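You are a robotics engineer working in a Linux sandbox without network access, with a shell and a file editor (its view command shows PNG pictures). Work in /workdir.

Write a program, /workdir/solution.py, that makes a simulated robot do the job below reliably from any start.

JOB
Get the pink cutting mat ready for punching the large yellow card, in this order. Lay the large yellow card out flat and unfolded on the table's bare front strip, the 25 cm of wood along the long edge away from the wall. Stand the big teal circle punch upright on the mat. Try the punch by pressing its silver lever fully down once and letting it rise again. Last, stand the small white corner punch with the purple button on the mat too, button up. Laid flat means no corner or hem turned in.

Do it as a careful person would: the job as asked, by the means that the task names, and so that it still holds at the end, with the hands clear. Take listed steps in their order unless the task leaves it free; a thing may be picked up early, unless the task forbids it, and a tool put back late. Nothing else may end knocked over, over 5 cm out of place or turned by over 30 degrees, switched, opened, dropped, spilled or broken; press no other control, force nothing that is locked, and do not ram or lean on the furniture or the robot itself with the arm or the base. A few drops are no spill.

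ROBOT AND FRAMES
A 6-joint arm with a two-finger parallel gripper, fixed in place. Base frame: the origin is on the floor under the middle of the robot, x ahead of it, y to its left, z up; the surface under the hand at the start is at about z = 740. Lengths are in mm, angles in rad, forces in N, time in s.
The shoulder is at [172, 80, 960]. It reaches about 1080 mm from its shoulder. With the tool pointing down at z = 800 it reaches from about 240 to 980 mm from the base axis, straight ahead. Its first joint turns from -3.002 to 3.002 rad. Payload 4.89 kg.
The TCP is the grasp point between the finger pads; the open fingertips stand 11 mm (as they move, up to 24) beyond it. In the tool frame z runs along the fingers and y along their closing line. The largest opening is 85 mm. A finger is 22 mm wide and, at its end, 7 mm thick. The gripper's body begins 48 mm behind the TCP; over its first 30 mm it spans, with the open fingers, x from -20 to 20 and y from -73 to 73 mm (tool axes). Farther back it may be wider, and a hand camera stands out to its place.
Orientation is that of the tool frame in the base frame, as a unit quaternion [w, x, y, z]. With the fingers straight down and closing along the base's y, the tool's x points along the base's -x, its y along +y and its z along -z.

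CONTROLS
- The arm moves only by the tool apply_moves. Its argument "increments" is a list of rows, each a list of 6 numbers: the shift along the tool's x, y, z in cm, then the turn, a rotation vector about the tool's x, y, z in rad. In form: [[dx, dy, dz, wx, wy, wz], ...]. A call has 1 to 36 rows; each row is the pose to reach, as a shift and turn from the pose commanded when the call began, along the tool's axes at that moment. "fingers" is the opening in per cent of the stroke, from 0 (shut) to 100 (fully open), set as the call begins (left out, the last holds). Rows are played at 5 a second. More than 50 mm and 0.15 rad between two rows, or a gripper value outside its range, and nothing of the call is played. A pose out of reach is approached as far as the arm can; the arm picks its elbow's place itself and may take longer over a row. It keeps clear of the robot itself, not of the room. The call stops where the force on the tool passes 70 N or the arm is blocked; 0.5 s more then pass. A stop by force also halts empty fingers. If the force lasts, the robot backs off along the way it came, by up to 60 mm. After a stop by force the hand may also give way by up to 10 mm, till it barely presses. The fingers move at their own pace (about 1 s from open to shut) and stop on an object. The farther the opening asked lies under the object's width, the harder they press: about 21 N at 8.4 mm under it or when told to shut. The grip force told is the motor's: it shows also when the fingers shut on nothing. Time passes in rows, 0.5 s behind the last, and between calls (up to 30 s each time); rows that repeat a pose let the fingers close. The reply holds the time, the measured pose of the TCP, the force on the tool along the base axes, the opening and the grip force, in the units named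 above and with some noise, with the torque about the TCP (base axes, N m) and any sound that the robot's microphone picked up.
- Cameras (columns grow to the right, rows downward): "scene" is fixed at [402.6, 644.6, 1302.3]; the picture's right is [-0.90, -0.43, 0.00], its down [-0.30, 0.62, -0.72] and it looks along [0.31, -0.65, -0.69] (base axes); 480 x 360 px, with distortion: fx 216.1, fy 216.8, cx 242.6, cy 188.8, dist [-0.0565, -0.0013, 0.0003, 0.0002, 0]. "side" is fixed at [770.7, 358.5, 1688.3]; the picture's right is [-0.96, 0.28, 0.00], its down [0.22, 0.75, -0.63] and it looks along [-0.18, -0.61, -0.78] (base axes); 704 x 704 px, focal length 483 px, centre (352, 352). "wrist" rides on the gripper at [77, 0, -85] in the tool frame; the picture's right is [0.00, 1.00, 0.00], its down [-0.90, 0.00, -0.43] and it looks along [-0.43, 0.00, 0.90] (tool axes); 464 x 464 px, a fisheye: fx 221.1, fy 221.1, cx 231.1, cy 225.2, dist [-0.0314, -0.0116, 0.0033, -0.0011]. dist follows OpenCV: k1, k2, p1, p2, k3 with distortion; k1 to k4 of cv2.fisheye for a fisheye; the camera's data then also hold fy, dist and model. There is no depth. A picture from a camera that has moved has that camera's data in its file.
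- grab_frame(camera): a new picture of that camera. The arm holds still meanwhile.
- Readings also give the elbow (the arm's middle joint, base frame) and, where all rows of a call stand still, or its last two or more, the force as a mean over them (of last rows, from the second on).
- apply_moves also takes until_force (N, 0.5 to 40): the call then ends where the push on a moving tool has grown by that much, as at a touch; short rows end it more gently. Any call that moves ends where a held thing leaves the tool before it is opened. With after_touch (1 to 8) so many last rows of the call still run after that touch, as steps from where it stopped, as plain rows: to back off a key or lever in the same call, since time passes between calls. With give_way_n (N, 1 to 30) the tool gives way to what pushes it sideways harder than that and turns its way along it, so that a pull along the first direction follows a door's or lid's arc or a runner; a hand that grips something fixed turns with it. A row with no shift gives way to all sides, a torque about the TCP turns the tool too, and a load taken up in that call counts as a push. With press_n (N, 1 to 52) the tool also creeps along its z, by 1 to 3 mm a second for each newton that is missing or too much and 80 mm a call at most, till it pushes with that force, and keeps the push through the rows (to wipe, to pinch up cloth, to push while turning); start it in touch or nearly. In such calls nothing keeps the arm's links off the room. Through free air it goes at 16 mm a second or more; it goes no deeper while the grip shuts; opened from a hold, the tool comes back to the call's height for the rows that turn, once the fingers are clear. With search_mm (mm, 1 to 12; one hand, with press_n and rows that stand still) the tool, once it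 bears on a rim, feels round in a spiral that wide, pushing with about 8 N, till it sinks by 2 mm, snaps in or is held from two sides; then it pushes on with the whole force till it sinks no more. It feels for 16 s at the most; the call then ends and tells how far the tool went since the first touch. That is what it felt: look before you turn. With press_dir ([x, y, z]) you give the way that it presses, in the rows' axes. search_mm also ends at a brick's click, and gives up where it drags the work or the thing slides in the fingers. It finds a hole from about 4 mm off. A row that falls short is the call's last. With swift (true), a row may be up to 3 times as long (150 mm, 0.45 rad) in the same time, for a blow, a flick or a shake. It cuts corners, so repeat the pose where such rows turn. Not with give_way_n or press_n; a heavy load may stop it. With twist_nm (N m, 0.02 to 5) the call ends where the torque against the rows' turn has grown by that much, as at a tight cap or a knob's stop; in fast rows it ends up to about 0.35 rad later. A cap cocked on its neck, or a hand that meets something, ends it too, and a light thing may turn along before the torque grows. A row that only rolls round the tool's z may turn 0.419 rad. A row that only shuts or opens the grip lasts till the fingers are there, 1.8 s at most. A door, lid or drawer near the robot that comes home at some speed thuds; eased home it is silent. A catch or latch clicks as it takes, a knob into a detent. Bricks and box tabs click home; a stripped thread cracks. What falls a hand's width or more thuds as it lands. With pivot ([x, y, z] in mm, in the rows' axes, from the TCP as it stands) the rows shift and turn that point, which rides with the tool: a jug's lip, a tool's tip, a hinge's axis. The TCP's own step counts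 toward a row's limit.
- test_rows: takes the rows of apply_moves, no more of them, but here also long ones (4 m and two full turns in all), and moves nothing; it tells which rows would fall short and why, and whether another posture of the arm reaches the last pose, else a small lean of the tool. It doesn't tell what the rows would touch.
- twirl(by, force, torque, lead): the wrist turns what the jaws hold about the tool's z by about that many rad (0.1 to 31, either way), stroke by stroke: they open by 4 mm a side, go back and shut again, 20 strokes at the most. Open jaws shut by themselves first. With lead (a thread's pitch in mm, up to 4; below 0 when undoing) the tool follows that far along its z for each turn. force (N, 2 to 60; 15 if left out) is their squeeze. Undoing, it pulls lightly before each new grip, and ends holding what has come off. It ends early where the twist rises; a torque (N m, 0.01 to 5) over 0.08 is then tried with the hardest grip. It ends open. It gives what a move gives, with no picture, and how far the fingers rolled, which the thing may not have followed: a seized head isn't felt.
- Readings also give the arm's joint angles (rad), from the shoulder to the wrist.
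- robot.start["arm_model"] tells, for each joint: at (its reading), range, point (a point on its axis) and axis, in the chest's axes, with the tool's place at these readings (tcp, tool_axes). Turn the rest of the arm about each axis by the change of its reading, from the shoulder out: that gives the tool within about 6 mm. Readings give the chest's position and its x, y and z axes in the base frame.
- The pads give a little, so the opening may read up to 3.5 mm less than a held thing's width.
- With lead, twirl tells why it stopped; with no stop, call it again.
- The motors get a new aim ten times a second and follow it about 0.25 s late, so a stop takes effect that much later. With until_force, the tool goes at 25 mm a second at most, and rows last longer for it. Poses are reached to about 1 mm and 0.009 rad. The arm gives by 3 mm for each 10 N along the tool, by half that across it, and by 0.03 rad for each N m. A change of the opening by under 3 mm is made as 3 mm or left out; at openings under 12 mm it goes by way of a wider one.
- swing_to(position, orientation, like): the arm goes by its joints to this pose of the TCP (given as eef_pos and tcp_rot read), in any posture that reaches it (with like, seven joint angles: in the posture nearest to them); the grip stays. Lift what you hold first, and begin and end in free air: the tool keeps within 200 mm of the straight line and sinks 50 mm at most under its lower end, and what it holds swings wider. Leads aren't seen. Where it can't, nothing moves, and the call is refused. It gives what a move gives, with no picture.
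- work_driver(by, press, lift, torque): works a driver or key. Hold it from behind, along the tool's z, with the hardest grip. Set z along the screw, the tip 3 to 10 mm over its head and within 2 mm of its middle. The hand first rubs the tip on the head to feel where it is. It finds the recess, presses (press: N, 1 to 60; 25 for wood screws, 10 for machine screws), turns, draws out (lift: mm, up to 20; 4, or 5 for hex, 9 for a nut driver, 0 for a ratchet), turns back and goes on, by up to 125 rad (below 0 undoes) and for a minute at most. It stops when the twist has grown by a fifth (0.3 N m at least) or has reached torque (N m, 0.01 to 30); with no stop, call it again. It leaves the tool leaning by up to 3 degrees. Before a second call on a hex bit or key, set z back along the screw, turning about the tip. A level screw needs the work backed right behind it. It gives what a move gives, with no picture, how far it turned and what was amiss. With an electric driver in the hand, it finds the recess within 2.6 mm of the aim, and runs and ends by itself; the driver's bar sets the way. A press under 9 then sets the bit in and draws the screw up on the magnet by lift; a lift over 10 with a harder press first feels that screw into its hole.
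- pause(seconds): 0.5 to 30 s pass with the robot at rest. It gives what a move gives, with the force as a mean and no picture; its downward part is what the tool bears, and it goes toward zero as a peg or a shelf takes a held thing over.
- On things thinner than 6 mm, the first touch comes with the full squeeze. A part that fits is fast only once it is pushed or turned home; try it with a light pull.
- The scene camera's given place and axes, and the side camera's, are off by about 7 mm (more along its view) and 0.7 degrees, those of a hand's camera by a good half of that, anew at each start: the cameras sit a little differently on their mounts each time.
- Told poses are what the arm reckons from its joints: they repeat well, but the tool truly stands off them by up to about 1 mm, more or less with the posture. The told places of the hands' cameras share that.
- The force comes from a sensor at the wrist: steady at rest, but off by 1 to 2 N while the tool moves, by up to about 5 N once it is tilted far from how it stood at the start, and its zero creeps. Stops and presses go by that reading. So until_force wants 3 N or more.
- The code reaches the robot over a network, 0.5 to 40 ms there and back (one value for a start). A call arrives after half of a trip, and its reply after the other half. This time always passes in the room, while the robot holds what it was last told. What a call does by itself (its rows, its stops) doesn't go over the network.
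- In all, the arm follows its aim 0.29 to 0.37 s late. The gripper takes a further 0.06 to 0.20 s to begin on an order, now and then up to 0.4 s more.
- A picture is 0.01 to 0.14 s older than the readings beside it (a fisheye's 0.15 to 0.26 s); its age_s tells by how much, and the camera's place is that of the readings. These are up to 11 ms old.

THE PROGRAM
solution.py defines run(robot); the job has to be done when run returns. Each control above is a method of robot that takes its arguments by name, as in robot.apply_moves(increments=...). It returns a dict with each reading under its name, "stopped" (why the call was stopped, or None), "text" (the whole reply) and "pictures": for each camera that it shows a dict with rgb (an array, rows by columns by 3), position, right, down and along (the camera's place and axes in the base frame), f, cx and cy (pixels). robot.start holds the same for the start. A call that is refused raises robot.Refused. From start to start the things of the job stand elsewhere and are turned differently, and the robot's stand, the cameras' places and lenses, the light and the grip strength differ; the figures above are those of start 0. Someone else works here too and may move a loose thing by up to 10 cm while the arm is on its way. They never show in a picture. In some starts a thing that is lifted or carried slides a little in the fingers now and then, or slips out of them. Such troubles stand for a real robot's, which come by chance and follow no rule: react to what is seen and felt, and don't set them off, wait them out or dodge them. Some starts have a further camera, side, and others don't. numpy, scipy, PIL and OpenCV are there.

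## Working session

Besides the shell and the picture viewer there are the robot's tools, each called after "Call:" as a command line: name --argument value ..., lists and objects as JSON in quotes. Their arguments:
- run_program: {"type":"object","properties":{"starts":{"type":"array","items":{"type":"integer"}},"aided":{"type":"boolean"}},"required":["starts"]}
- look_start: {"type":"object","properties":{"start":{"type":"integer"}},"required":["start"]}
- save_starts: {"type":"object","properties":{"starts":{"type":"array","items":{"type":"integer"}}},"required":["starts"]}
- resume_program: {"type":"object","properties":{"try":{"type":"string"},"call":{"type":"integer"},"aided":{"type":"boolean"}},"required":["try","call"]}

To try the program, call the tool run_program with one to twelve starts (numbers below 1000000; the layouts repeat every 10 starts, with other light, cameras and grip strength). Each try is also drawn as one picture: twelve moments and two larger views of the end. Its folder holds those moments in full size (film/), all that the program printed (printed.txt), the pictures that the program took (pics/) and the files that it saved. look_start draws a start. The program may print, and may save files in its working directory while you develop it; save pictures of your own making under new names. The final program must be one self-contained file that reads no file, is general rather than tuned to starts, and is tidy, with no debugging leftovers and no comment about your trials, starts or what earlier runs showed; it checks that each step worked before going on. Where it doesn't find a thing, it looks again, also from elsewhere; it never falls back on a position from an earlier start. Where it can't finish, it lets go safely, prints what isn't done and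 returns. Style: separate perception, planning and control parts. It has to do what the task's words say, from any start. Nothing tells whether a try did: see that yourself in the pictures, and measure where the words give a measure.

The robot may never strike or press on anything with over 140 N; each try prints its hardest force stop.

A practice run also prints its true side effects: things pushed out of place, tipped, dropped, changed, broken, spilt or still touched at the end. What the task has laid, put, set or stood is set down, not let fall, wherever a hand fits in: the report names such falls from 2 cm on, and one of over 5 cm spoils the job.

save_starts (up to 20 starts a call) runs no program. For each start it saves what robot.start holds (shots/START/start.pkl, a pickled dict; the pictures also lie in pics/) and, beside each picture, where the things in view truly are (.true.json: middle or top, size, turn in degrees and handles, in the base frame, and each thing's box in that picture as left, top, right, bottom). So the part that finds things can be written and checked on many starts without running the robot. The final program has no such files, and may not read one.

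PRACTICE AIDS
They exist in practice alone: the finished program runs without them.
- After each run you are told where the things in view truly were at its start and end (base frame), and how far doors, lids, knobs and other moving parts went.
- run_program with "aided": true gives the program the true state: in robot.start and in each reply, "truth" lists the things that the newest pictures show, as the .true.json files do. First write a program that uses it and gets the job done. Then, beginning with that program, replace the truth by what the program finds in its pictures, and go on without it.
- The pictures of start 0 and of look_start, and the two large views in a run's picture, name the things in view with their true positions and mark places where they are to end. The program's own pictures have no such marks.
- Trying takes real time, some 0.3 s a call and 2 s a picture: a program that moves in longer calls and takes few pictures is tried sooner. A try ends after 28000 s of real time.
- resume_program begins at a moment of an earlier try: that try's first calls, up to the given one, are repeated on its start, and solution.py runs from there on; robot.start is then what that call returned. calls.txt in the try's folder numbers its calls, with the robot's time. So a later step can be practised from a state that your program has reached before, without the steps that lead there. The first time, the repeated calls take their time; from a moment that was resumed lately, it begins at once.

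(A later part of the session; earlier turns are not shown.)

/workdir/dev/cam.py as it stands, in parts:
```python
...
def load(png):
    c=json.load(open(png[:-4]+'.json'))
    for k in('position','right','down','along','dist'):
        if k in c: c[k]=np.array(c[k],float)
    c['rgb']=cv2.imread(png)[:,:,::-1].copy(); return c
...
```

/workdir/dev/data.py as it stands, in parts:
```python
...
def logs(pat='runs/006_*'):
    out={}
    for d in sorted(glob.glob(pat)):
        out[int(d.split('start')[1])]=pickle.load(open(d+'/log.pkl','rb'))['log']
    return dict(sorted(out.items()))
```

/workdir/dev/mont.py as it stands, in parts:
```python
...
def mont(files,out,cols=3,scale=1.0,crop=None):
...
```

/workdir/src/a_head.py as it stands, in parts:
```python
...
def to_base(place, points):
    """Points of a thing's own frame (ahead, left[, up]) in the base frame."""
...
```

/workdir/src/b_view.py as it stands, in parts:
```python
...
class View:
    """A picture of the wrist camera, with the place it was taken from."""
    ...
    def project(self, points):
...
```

```bash
cd /workdir && ls -la . src dev runs | head -120 && cat src/a_head.py
```

```text
.:
total 16632
drwxr-xr-x  8 agent agent    4096 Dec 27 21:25 .
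drwxr-xr-x 22 root  root     4096 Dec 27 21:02 ..
drwxr-xr-x  2 agent agent    4096 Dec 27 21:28 dev
-rw-r--r--  1 agent agent 1427261 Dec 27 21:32 m.png
-rw-r--r--  1 agent agent 3308985 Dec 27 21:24 m2.png
-rw-r--r--  1 agent agent 1471997 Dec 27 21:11 m3.png
-rw-r--r--  1 agent agent 3404382 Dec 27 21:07 m_side0.png
-rw-r--r--  1 agent agent 3697407 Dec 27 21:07 m_side4.png
-rw-r--r--  1 agent agent 3668674 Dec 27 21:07 m_side8.png
drwxr-xr-x  2 agent agent    4096 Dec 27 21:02 pics
drwxr-xr-x 20 agent agent    4096 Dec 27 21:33 runs
drwxr-xr-x 22 agent agent    4096 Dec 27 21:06 shots
-rw-r--r--  1 agent agent    3196 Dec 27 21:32 solution.py
drwxr-xr-x  2 agent agent    4096 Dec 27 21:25 src
drwxr-xr-x  3 agent agent    4096 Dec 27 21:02 start0
-rw-r--r--  1 agent agent     506 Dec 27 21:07 summ.py

dev:
total 48
drwxr-xr-x 2 agent agent 4096 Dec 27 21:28 .
drwxr-xr-x 8 agent agent 4096 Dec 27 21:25 ..
-rw-r--r-- 1 agent agent 1819 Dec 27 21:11 cam.py
-rw-r--r-- 1 agent agent  214 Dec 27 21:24 data.py
-rw-r--r-- 1 agent agent 1607 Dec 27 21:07 lib0.py
-rw-r--r-- 1 agent agent  725 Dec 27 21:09 mont.py
-rw-r--r-- 1 agent agent 1082 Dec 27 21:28 mounts.pkl
-rw-r--r-- 1 agent agent 1589 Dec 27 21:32 s1.py
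-rw-r--r-- 1 agent agent 1652 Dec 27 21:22 s2.py
-rw-r--r-- 1 agent agent 1238 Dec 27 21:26 t_cal.py
-rw-r--r-- 1 agent agent 1017 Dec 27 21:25 t_cal2.py
-rw-r--r-- 1 agent agent 1167 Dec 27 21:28 t_geo.py

runs:
total 80
drwxr-xr-x 20 agent agent 4096 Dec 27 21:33 .
drwxr-xr-x  8 agent agent 4096 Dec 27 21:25 ..
drwxr-xr-x  4 agent agent 4096 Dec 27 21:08 002_start0
drwxr-xr-x  4 agent agent 4096 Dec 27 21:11 003_start3
drwxr-xr-x  4 agent agent 4096 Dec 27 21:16 004_start3
drwxr-xr-x  4 agent agent 4096 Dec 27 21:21 005_start7
drwxr-xr-x  4 agent agent 4096 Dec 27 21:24 006_start0
drwxr-xr-x  4 agent agent 4096 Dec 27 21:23 006_start1
drwxr-xr-x  4 agent agent 4096 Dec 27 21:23 006_start2
drwxr-xr-x  4 agent agent 4096 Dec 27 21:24 006_start26
drwxr-xr-x  4 agent agent 4096 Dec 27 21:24 006_start3
drwxr-xr-x  4 agent agent 4096 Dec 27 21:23 006_start38
drwxr-xr-x  4 agent agent 4096 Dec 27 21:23 006_start4
drwxr-xr-x  4 agent agent 4096 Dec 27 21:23 006_start5
drwxr-xr-x  4 agent agent 4096 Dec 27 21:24 006_start6
drwxr-xr-x  4 agent agent 4096 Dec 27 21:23 006_start7
drwxr-xr-x  4 agent agent 4096 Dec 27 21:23 006_start8
drwxr-xr-x  4 agent agent 4096 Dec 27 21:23 006_start9
drwxr-xr-x  4 agent agent 4096 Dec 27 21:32 007_start4
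drwxr-xr-x  4 agent agent 4096 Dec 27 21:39 008_start4

src:
total 20
drwxr-xr-x 2 agent agent 4096 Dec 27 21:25 .
drwxr-xr-x 8 agent agent 4096 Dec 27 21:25 ..
-rw-r--r-- 1 agent agent 2395 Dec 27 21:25 a_head.py
-rw-r--r-- 1 agent agent 7833 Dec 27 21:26 b_view.py
"""Get the cutting mat ready for punching the yellow card.

The card is slid onto the table's front strip under two fingertips, the circle
punch is carried to the mat and tried, and the corner punch is stood beside it.
Lengths are in mm, angles in rad, forces in N, all in the robot's base frame.
A place on the table is (x, y, heading).
"""
import heapq
import itertools

import cv2
import numpy as np
from scipy.optimize import least_squares
from scipy.spatial.transform import Rotation

TABLE_Z = 740.0
STRIP_WIDTH = 250.0
MAT_SIZE = (310.0, 450.0)           # along and across its heading
MAT_THICKNESS = 2.0
CARD_SIZE = (150.0, 200.0)
UP = np.array([0.0, 0.0, 1.0])


class Trouble(Exception):
    """A step cannot be finished."""


# ----------------------------------------------------------------------------
# Geometry
# ----------------------------------------------------------------------------

def wrap(angle, period=2 * np.pi):
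    return (angle + period / 2) % period - period / 2


def unit(heading):
    return np.array([np.cos(heading), np.sin(heading)])


def turn(axis, angle):
    return Rotation.from_rotvec(np.asarray(axis, float) * angle).as_matrix()


def tool_axes(heading, pitch=0.0):
    """Fingers down, camera looking towards the heading, tips pitched that way."""
    return turn(UP, heading) @ turn([0, -1, 0], pitch) @ np.diag([-1.0, 1.0, -1.0])


def to_base(place, points):
    """Points of a thing's own frame (ahead, left[, up]) in the base frame."""
    points = np.array(points, float)
    c, s = unit(place[2])
    points[..., :2] = points[..., :2] @ np.array([[c, s], [-s, c]]) + place[:2]
    points[..., 2:] += TABLE_Z
    return points


def to_own(place, points):
    """Points of the table top in a thing's own frame."""
    c, s = unit(place[2])
    return (np.asarray(points, float)[..., :2] - place[:2]) @ np.array([[c, -s], [s, c]])


def outline(size):
    return np.array([[-1, -1], [1, -1], [1, 1], [-1, 1]]) * np.array(size) / 2


def box(*spans):
    return np.array(list(itertools.product(*spans)), float)


def cylinder(ahead, radius, heights):
    return np.array([[ahead + radius * np.cos(a), radius * np.sin(a), h]
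                     for a in np.arange(20) * np.pi / 10 for h in heights])


def fingertip_reach(gap):
    """How far the fingertips stand beyond the TCP at this opening."""
    return 24.0 - 13.0 * (gap / 85.0) ** 2
```

```bash
cd /workdir && cat src/b_view.py && cat dev/lib0.py && cat dev/data.py && cat dev/mont.py && cat dev/cam.py
```

```text
# ----------------------------------------------------------------------------
# Perception: pictures
# ----------------------------------------------------------------------------

class View:
    """A picture of the wrist camera, with the place it was taken from."""

    def __init__(self, picture, tcp, axes, gap, mount=np.zeros(6)):
        self.picture = picture
        self.rgb = np.asarray(picture["rgb"], np.uint8)
        self.set_mount(mount)
        self.clear = self._clear_pixels(tcp, axes, gap)

    def set_mount(self, mount):
        """Correct the told camera by a shift and a turn in its own axes."""
        told = np.column_stack([self.picture[k] for k in ("right", "down", "along")])
        self.position = np.asarray(self.picture["position"], float) + told @ mount[:3]
        self.axes = told @ Rotation.from_rotvec(mount[3:]).as_matrix()

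    def project(self, points):
        lens = self.picture
        x, y, z = np.moveaxis((points - self.position) @ self.axes, -1, 0)
        radius = np.hypot(x, y) + 1e-9
        angle = np.minimum(np.arctan2(radius, z), 1.4)
        k = lens["dist"]
        scale = angle * np.polyval([k[3], k[2], k[1], k[0], 1], angle ** 2) / radius
        return np.stack([lens["f"] * x * scale + lens["cx"],
                         lens["fy"] * y * scale + lens["cy"]], -1)

    def shadow(self, points, height=0.0):
        """Where the lines of sight through these points meet a level plane."""
        sight = points - self.position
        stretch = (TABLE_Z + height - self.position[2]) / np.minimum(sight[..., 2:], -20.0)
        return self.position[:2] + sight[..., :2] * stretch

    def from_above(self, grid, height=0.0):
        """The picture laid onto a level plane, and which cells it shows."""
        pixels = self.project(grid.points(TABLE_Z + height)).astype(np.float32)
        image = cv2.remap(self.rgb, pixels, None, cv2.INTER_LINEAR)
        return image, cv2.remap(self.clear, pixels, None, cv2.INTER_NEAREST) > 0

    def _clear_pixels(self, tcp, axes, gap):
        """The pixels inside the lens's circle that the gripper doesn't cover."""
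        rows, columns = self.rgb.shape[:2]
        clear = np.zeros((rows, columns), np.uint8)
        cv2.circle(clear, (columns // 2, rows // 2), min(rows, columns) // 2 - 10, 1, -1)
        tip, half = fingertip_reach(gap), gap / 2
        parts = [box((-38, 38), (-25, 0, 25), (-60, -95))]
        for side in (np.array([1, 1, 1]), np.array([1, -1, 1])):
            knuckle = box((-20, 20), (half + 2, half + 34), (tip - 33,))
            parts.append(box((-12, 12), (half - 1, half + 14), (tip - 40, tip)) * side)
            parts.append(np.vstack([knuckle, box((-20, 20), (5, 75), (-62, -90))]) * side)
        for part in parts:
            corners = np.int32(self.project(part @ axes.T + tcp))
            cv2.fillConvexPoly(clear, cv2.convexHull(corners), 0)
        return cv2.erode(clear, np.ones((9, 9), np.uint8))


class Grid:
    """Square cells over the table; columns run along x and rows along y."""

    def __init__(self, low, high, step):
        self.low, self.step = np.array(low, float), step
        self.shape = tuple(np.int32((np.array(high) - self.low) / step + 1)[::-1])

    def points(self, z):
        rows, columns = np.indices(self.shape)
        flat = self.to_table(np.stack([columns, rows], -1))
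        return np.dstack([flat, np.full(self.shape, z)])

    def to_table(self, cells):
        return np.asarray(cells) * self.step + self.low

    def to_cells(self, points):
        return (np.asarray(points)[..., :2] - self.low) / self.step

    def paint(self, canvas, points, value):
        """Fill the convex hull of the points."""
        hull = cv2.convexHull(np.int32(np.round(self.to_cells(points) * 16)))
        cv2.fillConvexPoly(canvas, hull, value, shift=4)


def grey(image):
    return cv2.cvtColor(image, cv2.COLOR_RGB2GRAY)


def calibrate_mount(views, mount):
    """The camera's shift and turn on its mount that make its pictures of the table agree."""
    grid = Grid((250, -750), (950, 200), 2.0)
    points = grid.points(TABLE_Z + MAT_THICKNESS)
    spread = np.repeat([4.0, 0.007], 3)
    for blur in (4.0, 4.0, 2.5, 2.5, 1.5, 1.5, 1.5, 1.5):
        layers = []
        for view in views:
            view.set_mount(mount)
            image, seen = view.from_above(grid, MAT_THICKNESS)
            colour = np.sqrt(np.float32(image) + 5)
            tint = cv2.GaussianBlur(colour[..., ::2] / colour[..., 1:2], (0, 0), blur)
            edges = tint - cv2.GaussianBlur(tint, (0, 0), 2 * blur)
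            inner = cv2.erode(np.uint8(seen), np.ones((int(8 * blur),) * 2, np.uint8)) > 0
            layers.append((view, edges, inner))
        normal, pull = np.diag(spread ** -2.0), -mount / spread ** 2
        for (a, edges_a, seen_a), (b, edges_b, seen_b) in itertools.combinations(layers, 2):
            slope = np.stack(np.gradient(edges_a + edges_b, axis=(1, 0)), -1) / (2 * grid.step)
            gap = edges_a - edges_b
            contrast = cv2.GaussianBlur((slope ** 2).sum((2, 3)), (0, 0), 2 * blur)
            misfit = cv2.GaussianBlur((gap ** 2).sum(2), (0, 0), 2 * blur) / (contrast + 1e-12)
            used = seen_a & seen_b & (contrast > (0.002 / blur) ** 2)
            weight = 0.01 / contrast[used] / (1 + misfit[used] / (1.5 * blur) ** 2) ** 2
            rows = slope[used] @ (_drift(a, points[used]) - _drift(b, points[used]))
            normal += np.einsum("n,nci,ncj->ij", weight, rows, rows, optimize=True)
            pull += np.einsum("n,nci,nc->i", weight, rows, gap[used], optimize=True)
        mount = mount + np.linalg.solve(normal, pull)
    for view in views:
        view.set_mount(mount)
    return mount


def _drift(view, points):
    """How these points of the table seem to move with each of the mount's six values."""
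    sight = (points - view.position)[:, None]
    moves = np.concatenate([np.broadcast_to(view.axes.T, (len(points), 3, 3)),
                            np.cross(view.axes.T, sight)], axis=1)
    return (moves[..., :2] - moves[..., 2:] * sight[..., :2] / sight[..., 2:]).transpose(0, 2, 1)


def find_front_edge(views):
    """The table's front edge as a place on it, headed into the table.

    The wood grain of the top falls onto the same cells from every viewpoint;
    that of the floor below doesn't.
    """
    grid = Grid((0, -850), (600, 250), 2.0)
    layers = []
    for view in views:
        image, seen = view.from_above(grid)
        level = np.log(grey(image).astype(np.float32) + 10)
        grain = cv2.GaussianBlur(level, (0, 0), 0.8) - cv2.GaussianBlur(level, (0, 0), 2.5)
        layers.append((grain, cv2.erode(np.uint8(seen), np.ones((13, 13), np.uint8))))
    likeness, count = np.zeros((2, *grid.shape), np.float32)
    for (a, seen_a), (b, seen_b) in itertools.combinations(layers, 2):
        shared, power = (cv2.blur(term, (5, 15)) for term in (2 * a * b, a * a + b * b))
        likeness += shared / (power + 1e-6) * seen_a * seen_b
        count += seen_a * seen_b
    points, band = grid.points(0)[count > 0], 30
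    likeness, count = likeness[count > 0], count[count > 0]
    best_step, best = 0.15, None
    for heading in np.radians(np.arange(-25, 25.1, 0.5)):
        depth = points[:, :2] @ unit(heading)
        bins = np.int32((depth - depth.min()) / grid.step)
        total, cells = (np.convolve(np.bincount(bins, w), np.ones(band), "valid") for w in (likeness, count))
        mean = total / np.maximum(cells, 1)
        step = (mean[band:] - mean[:-band]) * (np.minimum(cells[band:], cells[:-band]) > 200 * band)
        if step.max() > best_step:
            best_step = step.max()
            offset = depth.min() + (step.argmax() + band + 2) * grid.step
            best = np.array([*offset * unit(heading), heading])
    return best

import numpy as np, cv2, pickle
from scipy.spatial.transform import Rotation as Rot

def quat_to_R(q): return Rot.from_quat([q[1],q[2],q[3],q[0]]).as_matrix()
def R_to_quat(R):
    q=Rot.from_matrix(R).as_quat(); return [float(q[3]),float(q[0]),float(q[1]),float(q[2])]
DOWN=np.diag([-1.,1,-1])
def Rz(a): return Rot.from_euler('z',a).as_matrix()
def tool_R(yaw=0.,pitch=0.):
    # pitch>0: fingers lean forward (toward heading yaw)
    return Rz(yaw)@Rot.from_euler('y',-pitch).as_matrix()@DOWN
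class Arm:
    def __init__(s,robot):
        s.r=robot; s.take(robot.start)
    def take(s,rep):
        s.last=rep
        if 'eef_pos' in rep:
            s.p=np.array(rep['eef_pos'],float); s.R=quat_to_R(rep['tcp_rot'])
        return rep
    def rows(s,p,R,step=40,ang=0.12):
        dp=s.R.T@(np.array(p,float)-s.p); rv=Rot.from_matrix(s.R.T@R).as_rotvec()
        n=int(max(1,np.ceil(np.linalg.norm(dp)/step),np.ceil(np.linalg.norm(rv)/ang)))
        return [list(dp*k/n/10)+list(rv*k/n) for k in range(1,n+1)]
    def go(s,p,R=None,step=40,ang=0.12,hold=0,**kw):
        if R is None: R=s.R
        while True:
            rows=s.rows(p,R,step,ang)
            rows+= [rows[-1]]*hold
            rep=s.take(s.r.apply_moves(increments=[[float(x) for x in r] for r in rows[:36]],**kw))
            if len(rows)<=36 or rep['stopped']: return rep
    def grip(s,pc,n=3): return s.take(s.r.apply_moves(increments=[[0]*6]*n,fingers=pc))
    def pic(s,cam='wrist'):
        return s.r.grab_frame(camera=cam)
def truth(rep):
    T={}
    for t in rep['truth']: T.setdefault(t['name'],[]).append(t)
    return T
import pickle,glob
def logs(pat='runs/006_*'):
    out={}
    for d in sorted(glob.glob(pat)):
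        out[int(d.split('start')[1])]=pickle.load(open(d+'/log.pkl','rb'))['log']
    return dict(sorted(out.items()))
import sys,cv2,numpy as np
def mont(files,out,cols=3,scale=1.0,crop=None):
    ims=[]
    for f in files:
        im=cv2.imread(f) if isinstance(f,str) else f
        if crop: im=im[crop[1]:crop[3],crop[0]:crop[2]]
        ims.append(cv2.resize(im,None,fx=scale,fy=scale,interpolation=cv2.INTER_CUBIC if scale>1 else cv2.INTER_AREA))
    h=max(i.shape[0] for i in ims);w=max(i.shape[1] for i in ims)
    rows=(len(ims)+cols-1)//cols
    M=np.zeros((rows*h,cols*w,3),np.uint8)
    for k,i in enumerate(ims): M[k//cols*h:k//cols*h+i.shape[0],k%cols*w:k%cols*w+i.shape[1]]=i
    cv2.imwrite(out,M)
if __name__=='__main__':
    out,cols,scale=sys.argv[1],int(sys.argv[2]),float(sys.argv[3])
    mont(sys.argv[4:],out,cols,scale)
import numpy as np, cv2, json
def load(png):
    c=json.load(open(png[:-4]+'.json'))
    for k in('position','right','down','along','dist'):
        if k in c: c[k]=np.array(c[k],float)
    c['rgb']=cv2.imread(png)[:,:,::-1].copy(); return c
def project(c,P):
    P=np.asarray(P,float); d=P-c['position']
    x,y,z=d@c['right'],d@c['down'],d@c['along']
    fy=c.get('fy',c['f'])
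    if c.get('model')=='fisheye':
        r=np.hypot(x,y)+1e-9; t=np.arctan2(r,z); k=c['dist']
        td=t*(1+k[0]*t**2+k[1]*t**4+k[2]*t**6+k[3]*t**8)
        a,b=x/r*td,y/r*td
    else:
        a,b=x/z,y/z
        if 'dist' in c:
            k=c['dist']; r2=a*a+b*b; s=1+k[0]*r2+k[1]*r2**2+k[4]*r2**3
            a,b=a*s+2*k[2]*a*b+k[3]*(r2+2*a*a),b*s+k[2]*(r2+2*b*b)+2*k[3]*a*b
    return np.stack([c['f']*a+c['cx'],fy*b+c['cy']],-1)
def rect(c,o,ax,ay,xr,yr,s=4,grid=10):
    xs=np.arange(xr[0],xr[1],1/s); ys=np.arange(yr[1],yr[0],-1/s)
    X,Y=np.meshgrid(xs,ys); P=np.array(o)+X[...,None]*np.array(ax)+Y[...,None]*np.array(ay)
    uv=project(c,P).astype(np.float32)
    im=cv2.remap(c['rgb'][:,:,::-1].copy(),uv[...,0],uv[...,1],cv2.INTER_CUBIC)
    if grid:
        ov=im.copy()
        for x in range(-1500,1500,grid):
            if xr[0]<=x<xr[1]:
                px=int((x-xr[0])*s); cv2.line(ov,(px,0),(px,im.shape[0]),(0,0,255) if x%50==0 else (0,0,0),1)
                if x%(2*grid)==0: cv2.putText(im,str(x),(px+2,12),0,0.4,(255,0,0),1);cv2.putText(ov,str(x),(px+2,12),0,0.4,(255,0,0),1)
            if yr[0]<=x<yr[1]:
                py=int((yr[1]-x)*s); cv2.line(ov,(0,py),(im.shape[1],py),(0,0,255) if x%50==0 else (0,0,0),1)
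                if x%(2*grid)==0: cv2.putText(im,str(x),(2,py-2),0,0.4,(255,0,0),1);cv2.putText(ov,str(x),(2,py-2),0,0.4,(255,0,0),1)
        im=cv2.addWeighted(im,0.65,ov,0.35,0)
    return im
```

```bash
cd /workdir && cat dev/t_geo.py dev/t_cal.py dev/s1.py dev/s2.py; ls runs/006_start3/pics | head -30; python3 dev/mont.py m.png 3 1.0 $(ls runs/006_start3/pics/*wrist.png | head -10 | tail -9)
```

```text
import sys,time;sys.path.insert(0,'dev')
from data import *;from mont import mont
import cam
exec(open('src/a_head.py').read()+open('src/b_view.py').read())
L=logs(); M=pickle.load(open('dev/mounts.pkl','rb'))
def asc(v): 
    c=dict(v.picture); c['position']=v.position; c['right'],c['down'],c['along']=v.axes.T; return c
def frame(t):
    a=np.radians(t['yaw']+90);u=np.array([np.cos(a),np.sin(a),0]);return np.array([*t['centre'][:2],740.]),u,np.array([-u[1],u[0],0])
ims=[]
for s,k in ((0,8),(3,8)):
    e=L[s][k]; v=View(e['pic'],e['p'],e['R'],e['gap'],M[s]); o,u,w=frame(e['truth']['circle punch'])
    ims.append(cam.rect(asc(v),o+UP*16,u,w,(-130,130),(-70,70),2.6))
    d=u*np.cos(0.419)+UP*np.sin(0.419); n=np.cross(d,w)
    ims.append(cam.rect(asc(v),o+u*-52+UP*76+n*6,d,w,(-50,210),(-70,70),2.6))
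e=L[7][3]; v=View(e['pic'],e['p'],e['R'],e['gap'],M[7]); o,u,w=frame(e['truth']['corner rounder'])
ims.append(np.hstack([cam.rect(asc(v),o+UP*h,u,w,(-65,65),(-70,70),2.6) for h in (6,30)]))
e=L[7][4]; v2=View(e['pic'],e['p'],e['R'],e['gap'],M[7])
ims.append(np.hstack([cam.rect(asc(x),o+UP*46,u,w,(-65,65),(-70,70),2.6) for x in (v,v2)]))
mont(ims,'m.png',2)
import sys,time;sys.path.insert(0,'dev')
from data import *;from mont import mont
exec(open('src/a_head.py').read()+open('src/b_view.py').read())
L=logs(); M={}; ims=[]
def carderr(v,t):
    c=np.array(t['centre']); g=Grid(c[:2]-150,c[:2]+150,0.5); im,seen=v.from_above(g,2.3)
    im=im.astype(float); d=(im[...,1]-im[...,2])/im.sum(2)
    lo=np.median(d[(d<0)&seen]); hi=np.median(d[(d>0.05)&seen])
    m=np.uint8((d>(lo+hi)/2)&seen); cs=max(cv2.findContours(m,0,2)[0],key=cv2.contourArea)
    r=cv2.minAreaRect(cs); return np.r_[g.to_table(r[0])-np.mean(t['corners'],0)[:2],np.sort(r[1])*0.5].round(1)
for s,l in L.items():
    V=[View(e['pic'],e['p'],e['R'],e['gap']) for e in l]; T=l[5]['truth']['perforated card']
    e0=carderr(V[5],T)
    t=time.time(); m=calibrate_mount(V[:3],np.zeros(6)); t1=time.time()-t
    e=find_front_edge(V[:3])
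    V[5].set_mount(m); e1=carderr(V[5],T)
    m2=calibrate_mount(V,np.zeros(6)); M[s]=m2
    ex=l[-1]['truth']['table front strip']['top'][0]-125
    print(s,m[:3].round(1),np.degrees(m[3:]).round(2),'|',m2[:3].round(1),np.degrees(m2[3:]).round(2),'%.1f'%(t1),e0[:2],e1,carderr(V[5],T),'edge',[round(float(to_own(e,[ex,y])[0])) for y in (-700,100)])
pickle.dump(M,open('dev/mounts.pkl','wb'))
def run(robot):
    a=Arm(robot); z=np.array([0,0,1.])
    def state():
        T=truth(a.pic('side')); 
        if 'circle punch lever' not in T or 'circle punch' not in T: T=truth(a.pic('wrist'))
        l=T['circle punch lever'][0]; pv=np.array(l['pivot']); h=np.array(l['handles'][0]); d=h-pv
        u=d*[1,1,0]/np.linalg.norm(d[:2])
        return pv,u,np.degrees(np.arctan2(d[2],np.linalg.norm(d[:2]))),T['circle punch'][0],l['now']
    a.go([700,-130,1000],tool_R(0))
    todo=[(70,0,24),(67,0,24),(64,0,24),(66,0,0),(62,0,-10),(66,12,-10),(80,0,-10),(95,0,24),(48,-38,24)]
    while todo:
        s,n,pitch=todo[0]
        pv,u,ang,P,now=state(); t=np.radians(24)
        R=tool_R(np.arctan2(u[1],u[0]),np.radians(pitch))
        g=pv+s*(u*np.cos(t)+z*np.sin(t))-R[:,2]*n
        a.go(g-R[:,2]*70,R,fingers=75); a.go(g,R,step=15,hold=2); a.grip(0,6)
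        f0=np.array(a.last['force']);q0=np.array(a.last['torque'])
        a.go(g+z*35,step=6,hold=5)
        st=state()
        print((s,n,pitch),a.last['stopped'],'gap',a.last['finger_gap'],a.last['finger_force'],'lever',round(st[2]-24,1),st[3]['foot_top_z'],st[4],'pivot move',st[0]-pv,a.last['force'],a.last['torque'],q0,end=' ')
        if g[0]>700: 
            g=g*[0,1,1]+[480,0,0]; a.go(g+z*35,step=20,hold=3)
            if a.last['stopped']:
                print(a.last['text']); a.pic(); a.grip(75,4); a.go(a.p-a.R[:,2]*70); continue
        todo.pop(0)
        a.take(robot.pause(seconds=5)); print('later',round(state()[2]-24,1),a.last['stopped'])
        a.go(g,step=4,hold=2); a.grip(75,4); a.go(a.p-a.R[:,2]*70)
def run(robot):
    a=Arm(robot); T={}; log=[]
    rng=np.random.default_rng(int(abs(robot.start['eef_pos'][0])*10))
    def note(rep):
        for t in rep['truth']:
            if t['name']=='perforated card' and t['top_z']<743.5: continue
            T[t['name']]=t
    note(robot.start)
    def at(tag,p,yaw,pitch,**kw):
        a.go(p,tool_R(yaw,pitch),step=48,ang=0.145,hold=2,**kw)
        r=a.pic(); note(r)
        log.append(dict(tag=tag,pic=r['pictures']['wrist'],p=a.p,R=a.R,gap=a.last['finger_gap'],truth=dict(T)))
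    z=np.array([0,0,1.])
    at('s',[450,-150,1090],0.9,-0.1)
    at('s',[480,-300,1150],0,0.05)
    at('s',[420,-450,1060],-1.2,-0.1)
    t=T['corner rounder']; C=np.array(t['centre']);C[2]=740; an=np.radians(t['yaw']+90); u=np.array([np.cos(an),np.sin(an),0])
    yaw=(an+np.pi/2+1.0+np.pi/2)%np.pi-np.pi/2-1.0
    at('c',C+u*20+z*150+rng.normal(size=3)*[10,10,0],yaw,0)
    at('c',C+u*20+z*85,yaw,0)
    a.go(a.p+z*80)
    c=np.array(T['perforated card']['centre'])
    at('k',c+z*170,0,0)
    at('k',c+z*60,0,0)
    a.go(a.p+z*180)
    t=T['circle punch']; P=np.array(t['centre']);P[2]=740; an=np.radians(t['yaw']+90); u=np.array([np.cos(an),np.sin(an),0])
    at('p',P+[-130,0,230],0,0.2)
    yaw=(an+np.pi/2)%np.pi-np.pi/2
    g=P+u*13+z*108
    lean=np.clip((g[0]-935)/300,0,0.5)
    R=Rot.from_euler('y',-lean).as_matrix()@tool_R(yaw,0)
    a.go(g-R[:,2]*100,R,step=48,ang=0.145,hold=2,fingers=75)
    r=a.pic(); note(r)
    log.append(dict(tag='p',pic=r['pictures']['wrist'],p=a.p,R=a.R,gap=a.last['finger_gap'],truth=dict(T)))
    pickle.dump(dict(log=log,cams=list(robot.start['pictures'])),open('log.pkl','wb'))
000_scene.json
000_scene.png
000_side.json
000_side.png
000_wrist.json
000_wrist.png
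002_wrist.json
002_wrist.png
005_wrist.json
005_wrist.png
007_wrist.json
007_wrist.png
010_wrist.json
010_wrist.png
012_wrist.json
012_wrist.png
016_wrist.json
016_wrist.png
018_wrist.json
018_wrist.png
022_wrist.json
022_wrist.png
024_wrist.json
024_wrist.png
```

View /workdir/m.png

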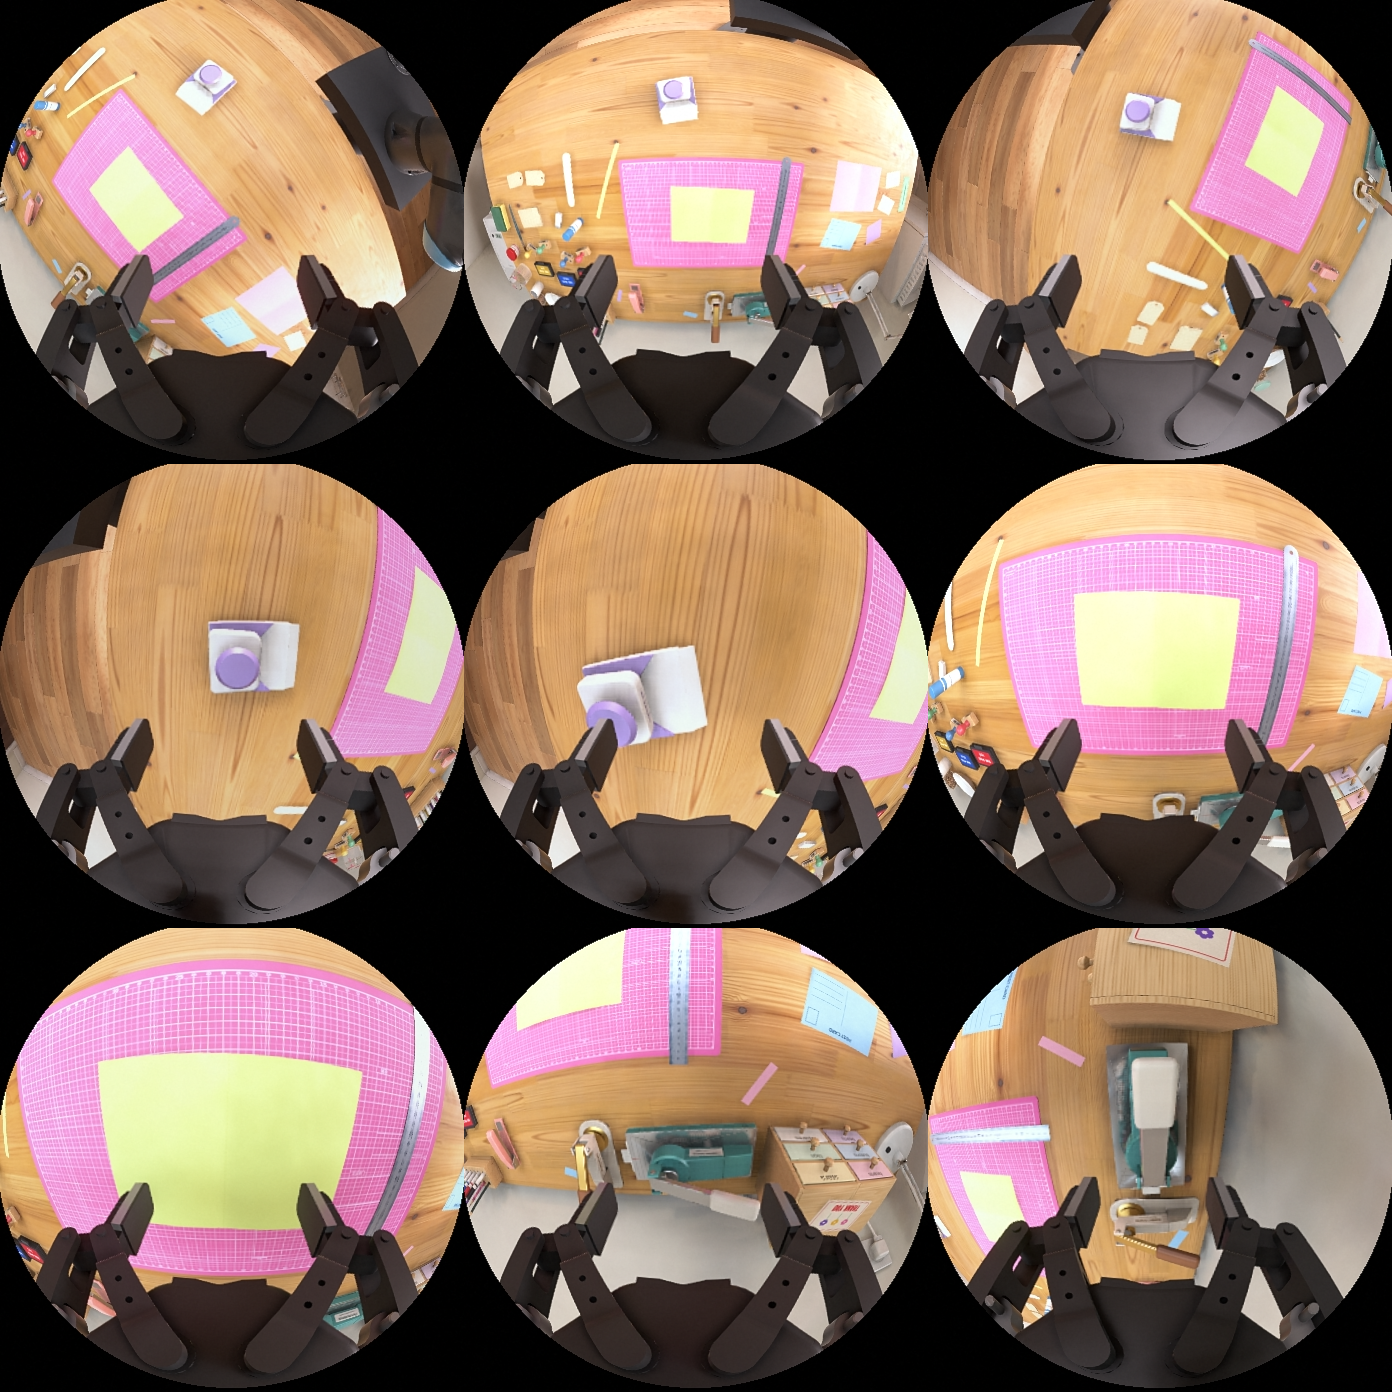

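```bash
cd /workdir && cat > dev/t_col.py <<'EOF'
import sys,time;sys.path.insert(0,'dev')
from data import *
exec(open('src/a_head.py').read()+open('src/b_view.py').read())
L=logs(); M=pickle.load(open('dev/mounts.pkl','rb'))
def samp(v,pts):
    px=v.project(pts).round().astype(int); ok=(px>=0).all(1)&(px<464).all(1); px=px[ok]
    ok=v.clear[px[:,1],px[:,0]]>0; px=px[ok]
    return v.rgb[px[:,1],px[:,0]]
def st(c):
    if len(c)==0: return '--'
    h=cv2.cvtColor(np.float32(c[None])/255,cv2.COLOR_RGB2HSV)[0]
    q=np.percentile(h,[5,50,95],axis=0)
    return 'h%3d/%3d/%3d s%2d/%2d/%2d v%2d/%2d'%(*q[:,0],*(q[:,1]*100),q[0,2]*99,q[2,2]*99)
def pl(t): return np.array([*t['centre'][:2],np.radians(t['yaw']+90)])
def patch(place,u,v,w):
    U,V=np.meshgrid(np.linspace(*u,15),np.linspace(*v,15)); return to_base(place,np.c_[U.ravel(),V.ravel(),np.full(U.size,w)])
print(L[0][-1]['truth'].keys())
for name,f in dict(
  mat=lambda T,l:(1,patch(np.array([*T['cutting mat']['centre'][:2],0]),(-140,140),(-215,-120),2)),
  card=lambda T,l:(1,patch(np.array([*T['cutting mat']['centre'][:2],0]),(-70,55),(-90,85),2)),
  wood=lambda T,l:(1,patch(np.array([*T['cutting mat']['centre'][:2],0]),(-430,-180),(20,300),0)),
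  purple=lambda T,l:(3,patch(pl(l[3]['truth']['corner rounder']),(8,32),(-12,12),46)),
  white=lambda T,l:(3,patch(pl(l[3]['truth']['corner rounder']),(-46,-30),(-25,25),6)),
  ).items():
    print(name)
    for s,l in L.items():
        k,pts=f(l[-1]['truth'],l); e=l[k]; v=View(e['pic'],e['p'],e['R'],e['gap'],M[s])
        print('  ',s,st(samp(v,pts)),end='' if list(L).index(s)%2==0 else '\n')
EOF
python3 dev/t_col.py
```

```text
dict_keys(['perforated card', 'table front strip', 'circle punch', 'pink cutting mat', 'circle punch lever', 'corner rounder', 'corner rounder button', 'paper strip', 'cutting mat', 'steel ruler', 'paper folding stick', 'glue stick cap', 'embosser upper die', 'punch drawer', 'embosser lever', 'circle punch ram', 'seal embosser', 'glue stick', 'paper scrap', 'stars drawer', 'tags drawer', 'finished thank-you card', 'spares drawer'])
mat
   0 h300/303/307 s31/35/39 v92/99   1 h330/332/334 s44/47/51 v73/96
   2 h321/324/325 s36/41/45 v90/99   3 h300/311/318 s23/31/38 v95/99
   4 h326/328/330 s37/40/44 v81/86   5 h315/320/322 s38/43/47 v76/86
   6 h302/308/312 s27/33/36 v88/94   7 h323/325/326 s38/42/46 v87/95
   8 h314/318/321 s37/43/48 v87/99   9 h316/320/322 s34/39/43 v84/93
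   26 h319/322/325 s31/38/42 v92/97   38 h316/320/324 s40/44/47 v73/88
card
   0 h 76/ 80/ 84 s18/23/27 v98/99   1 h 64/ 65/ 67 s40/41/42 v66/82
   2 h 70/ 74/ 76 s35/35/37 v81/91   3 h 61/ 63/ 66 s20/24/28 v98/99
   4 h 69/ 70/ 72 s34/37/39 v84/89   5 h 72/ 75/ 76 s34/35/36 v81/85
   6 h 77/ 79/ 81 s21/25/29 v95/99   7 h 69/ 71/ 72 s33/36/37 v86/93
   8 h 59/ 68/ 72 s29/32/34 v93/99   9 h 73/ 75/ 78 s32/34/36 v86/94
   26 h 67/ 69/ 70 s30/32/35 v94/98   38 h 72/ 74/ 76 s35/36/37 v79/93
wood
   0 h 29/ 31/ 33 s34/40/45 v81/92   1 h 27/ 29/ 30 s50/54/57 v58/83
   2 h 29/ 31/ 32 s46/50/53 v67/89   3 h 29/ 31/ 34 s37/46/50 v89/99
   4 h 31/ 33/ 34 s46/51/56 v72/85   5 h 29/ 31/ 33 s37/44/49 v62/71
   6 h 33/ 35/ 36 s39/45/49 v78/88   7 h 29/ 31/ 32 s44/49/53 v72/87
   8 h 25/ 28/ 29 s35/45/51 v78/90   9 h 31/ 32/ 34 s42/47/51 v69/82
   26 h 29/ 31/ 32 s45/50/54 v81/92   38 h 29/ 31/ 33 s37/46/50 v65/84
purple
   0 h249/250/252 s37/37/38 v85/92   1 h261/264/267 s30/31/33 v37/40
   2 h255/256/260 s34/35/36 v63/70   3 h257/259/261 s30/30/31 v75/79
   4 h261/264/267 s28/30/31 v56/60   5 h248/250/251 s34/35/36 v65/69
   6 h247/249/251 s33/34/35 v81/86   7 h256/258/260 s32/33/34 v69/72
   8 h252/253/255 s36/37/38 v73/76   9 h250/252/255 s34/35/36 v55/59
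   26 h258/260/262 s31/32/32 v79/83   38 h249/251/254 s35/37/38 v56/59
white
   0 h196/225/240 s 3/ 7/11 v86/99   1 h  0/ 14/ 24 s 3/ 5/ 7 v46/60
   2 h  0/ 19/344 s 1/ 4/22 v78/85   3 h 25/218/240 s 0/ 2/ 4 v83/89
   4 h 32/ 46/ 69 s 2/ 4/16 v60/77   5 h225/248/310 s 2/ 3/ 5 v77/85
   6 h158/175/210 s 5/ 6/ 9 v93/97   7 h 21/240/336 s 0/ 2/ 4 v80/99
   8 h236/240/247 s 6/ 7/ 8 v85/89   9 h198/210/240 s 1/ 4/ 8 v64/86
   26 h159/187/232 s 1/ 3/ 4 v95/99   38 h213/222/232 s 5/ 7/ 9 v67/70
```

```bash
cd /workdir && cat > dev/t_lab.py <<'EOF'
import sys,time;sys.path.insert(0,'dev')
from data import *;from mont import mont
exec(open('src/a_head.py').read()+open('src/b_view.py').read())
L=logs(); M=pickle.load(open('dev/mounts.pkl','rb'))
UNSEEN, OTHER, WOOD, PINK, YELLOW, TEAL, PURPLE, GREY = range(8)
def classify(image, seen):
    hue, sat, val = cv2.split(cv2.cvtColor(np.float32(image) / 255, cv2.COLOR_RGB2HSV))
    labels = np.where(sat < 0.2, GREY, OTHER)
    for label, low, high, least in ((WOOD, 12, 48, 0.2), (YELLOW, 52, 95, 0.14), (TEAL, 145, 205, 0.24),
                                    (PURPLE, 235, 280, 0.2), (PINK, 288, 352, 0.15)):
        labels[(hue > low) & (hue < high) & (sat > least)] = label
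    return np.uint8(labels * seen)
PAL=np.array([[0,0,0],[0,0,255],[40,90,140],[200,100,255],[0,255,255],[160,160,0],[255,60,140],[200,200,200]],np.uint8)
ims=[]
for s,k in ((0,7),(1,7),(3,7),(4,8),(8,8),(6,8)):
    e=L[s][k]; v=View(e['pic'],e['p'],e['R'],e['gap'],M[s])
    ims+= [v.rgb[:,:,::-1].copy(),PAL[classify(v.rgb,v.clear)]]
mont(ims,'m.png',4,0.9)
EOF
python3 dev/t_lab.py
```

```text
(no output)
```

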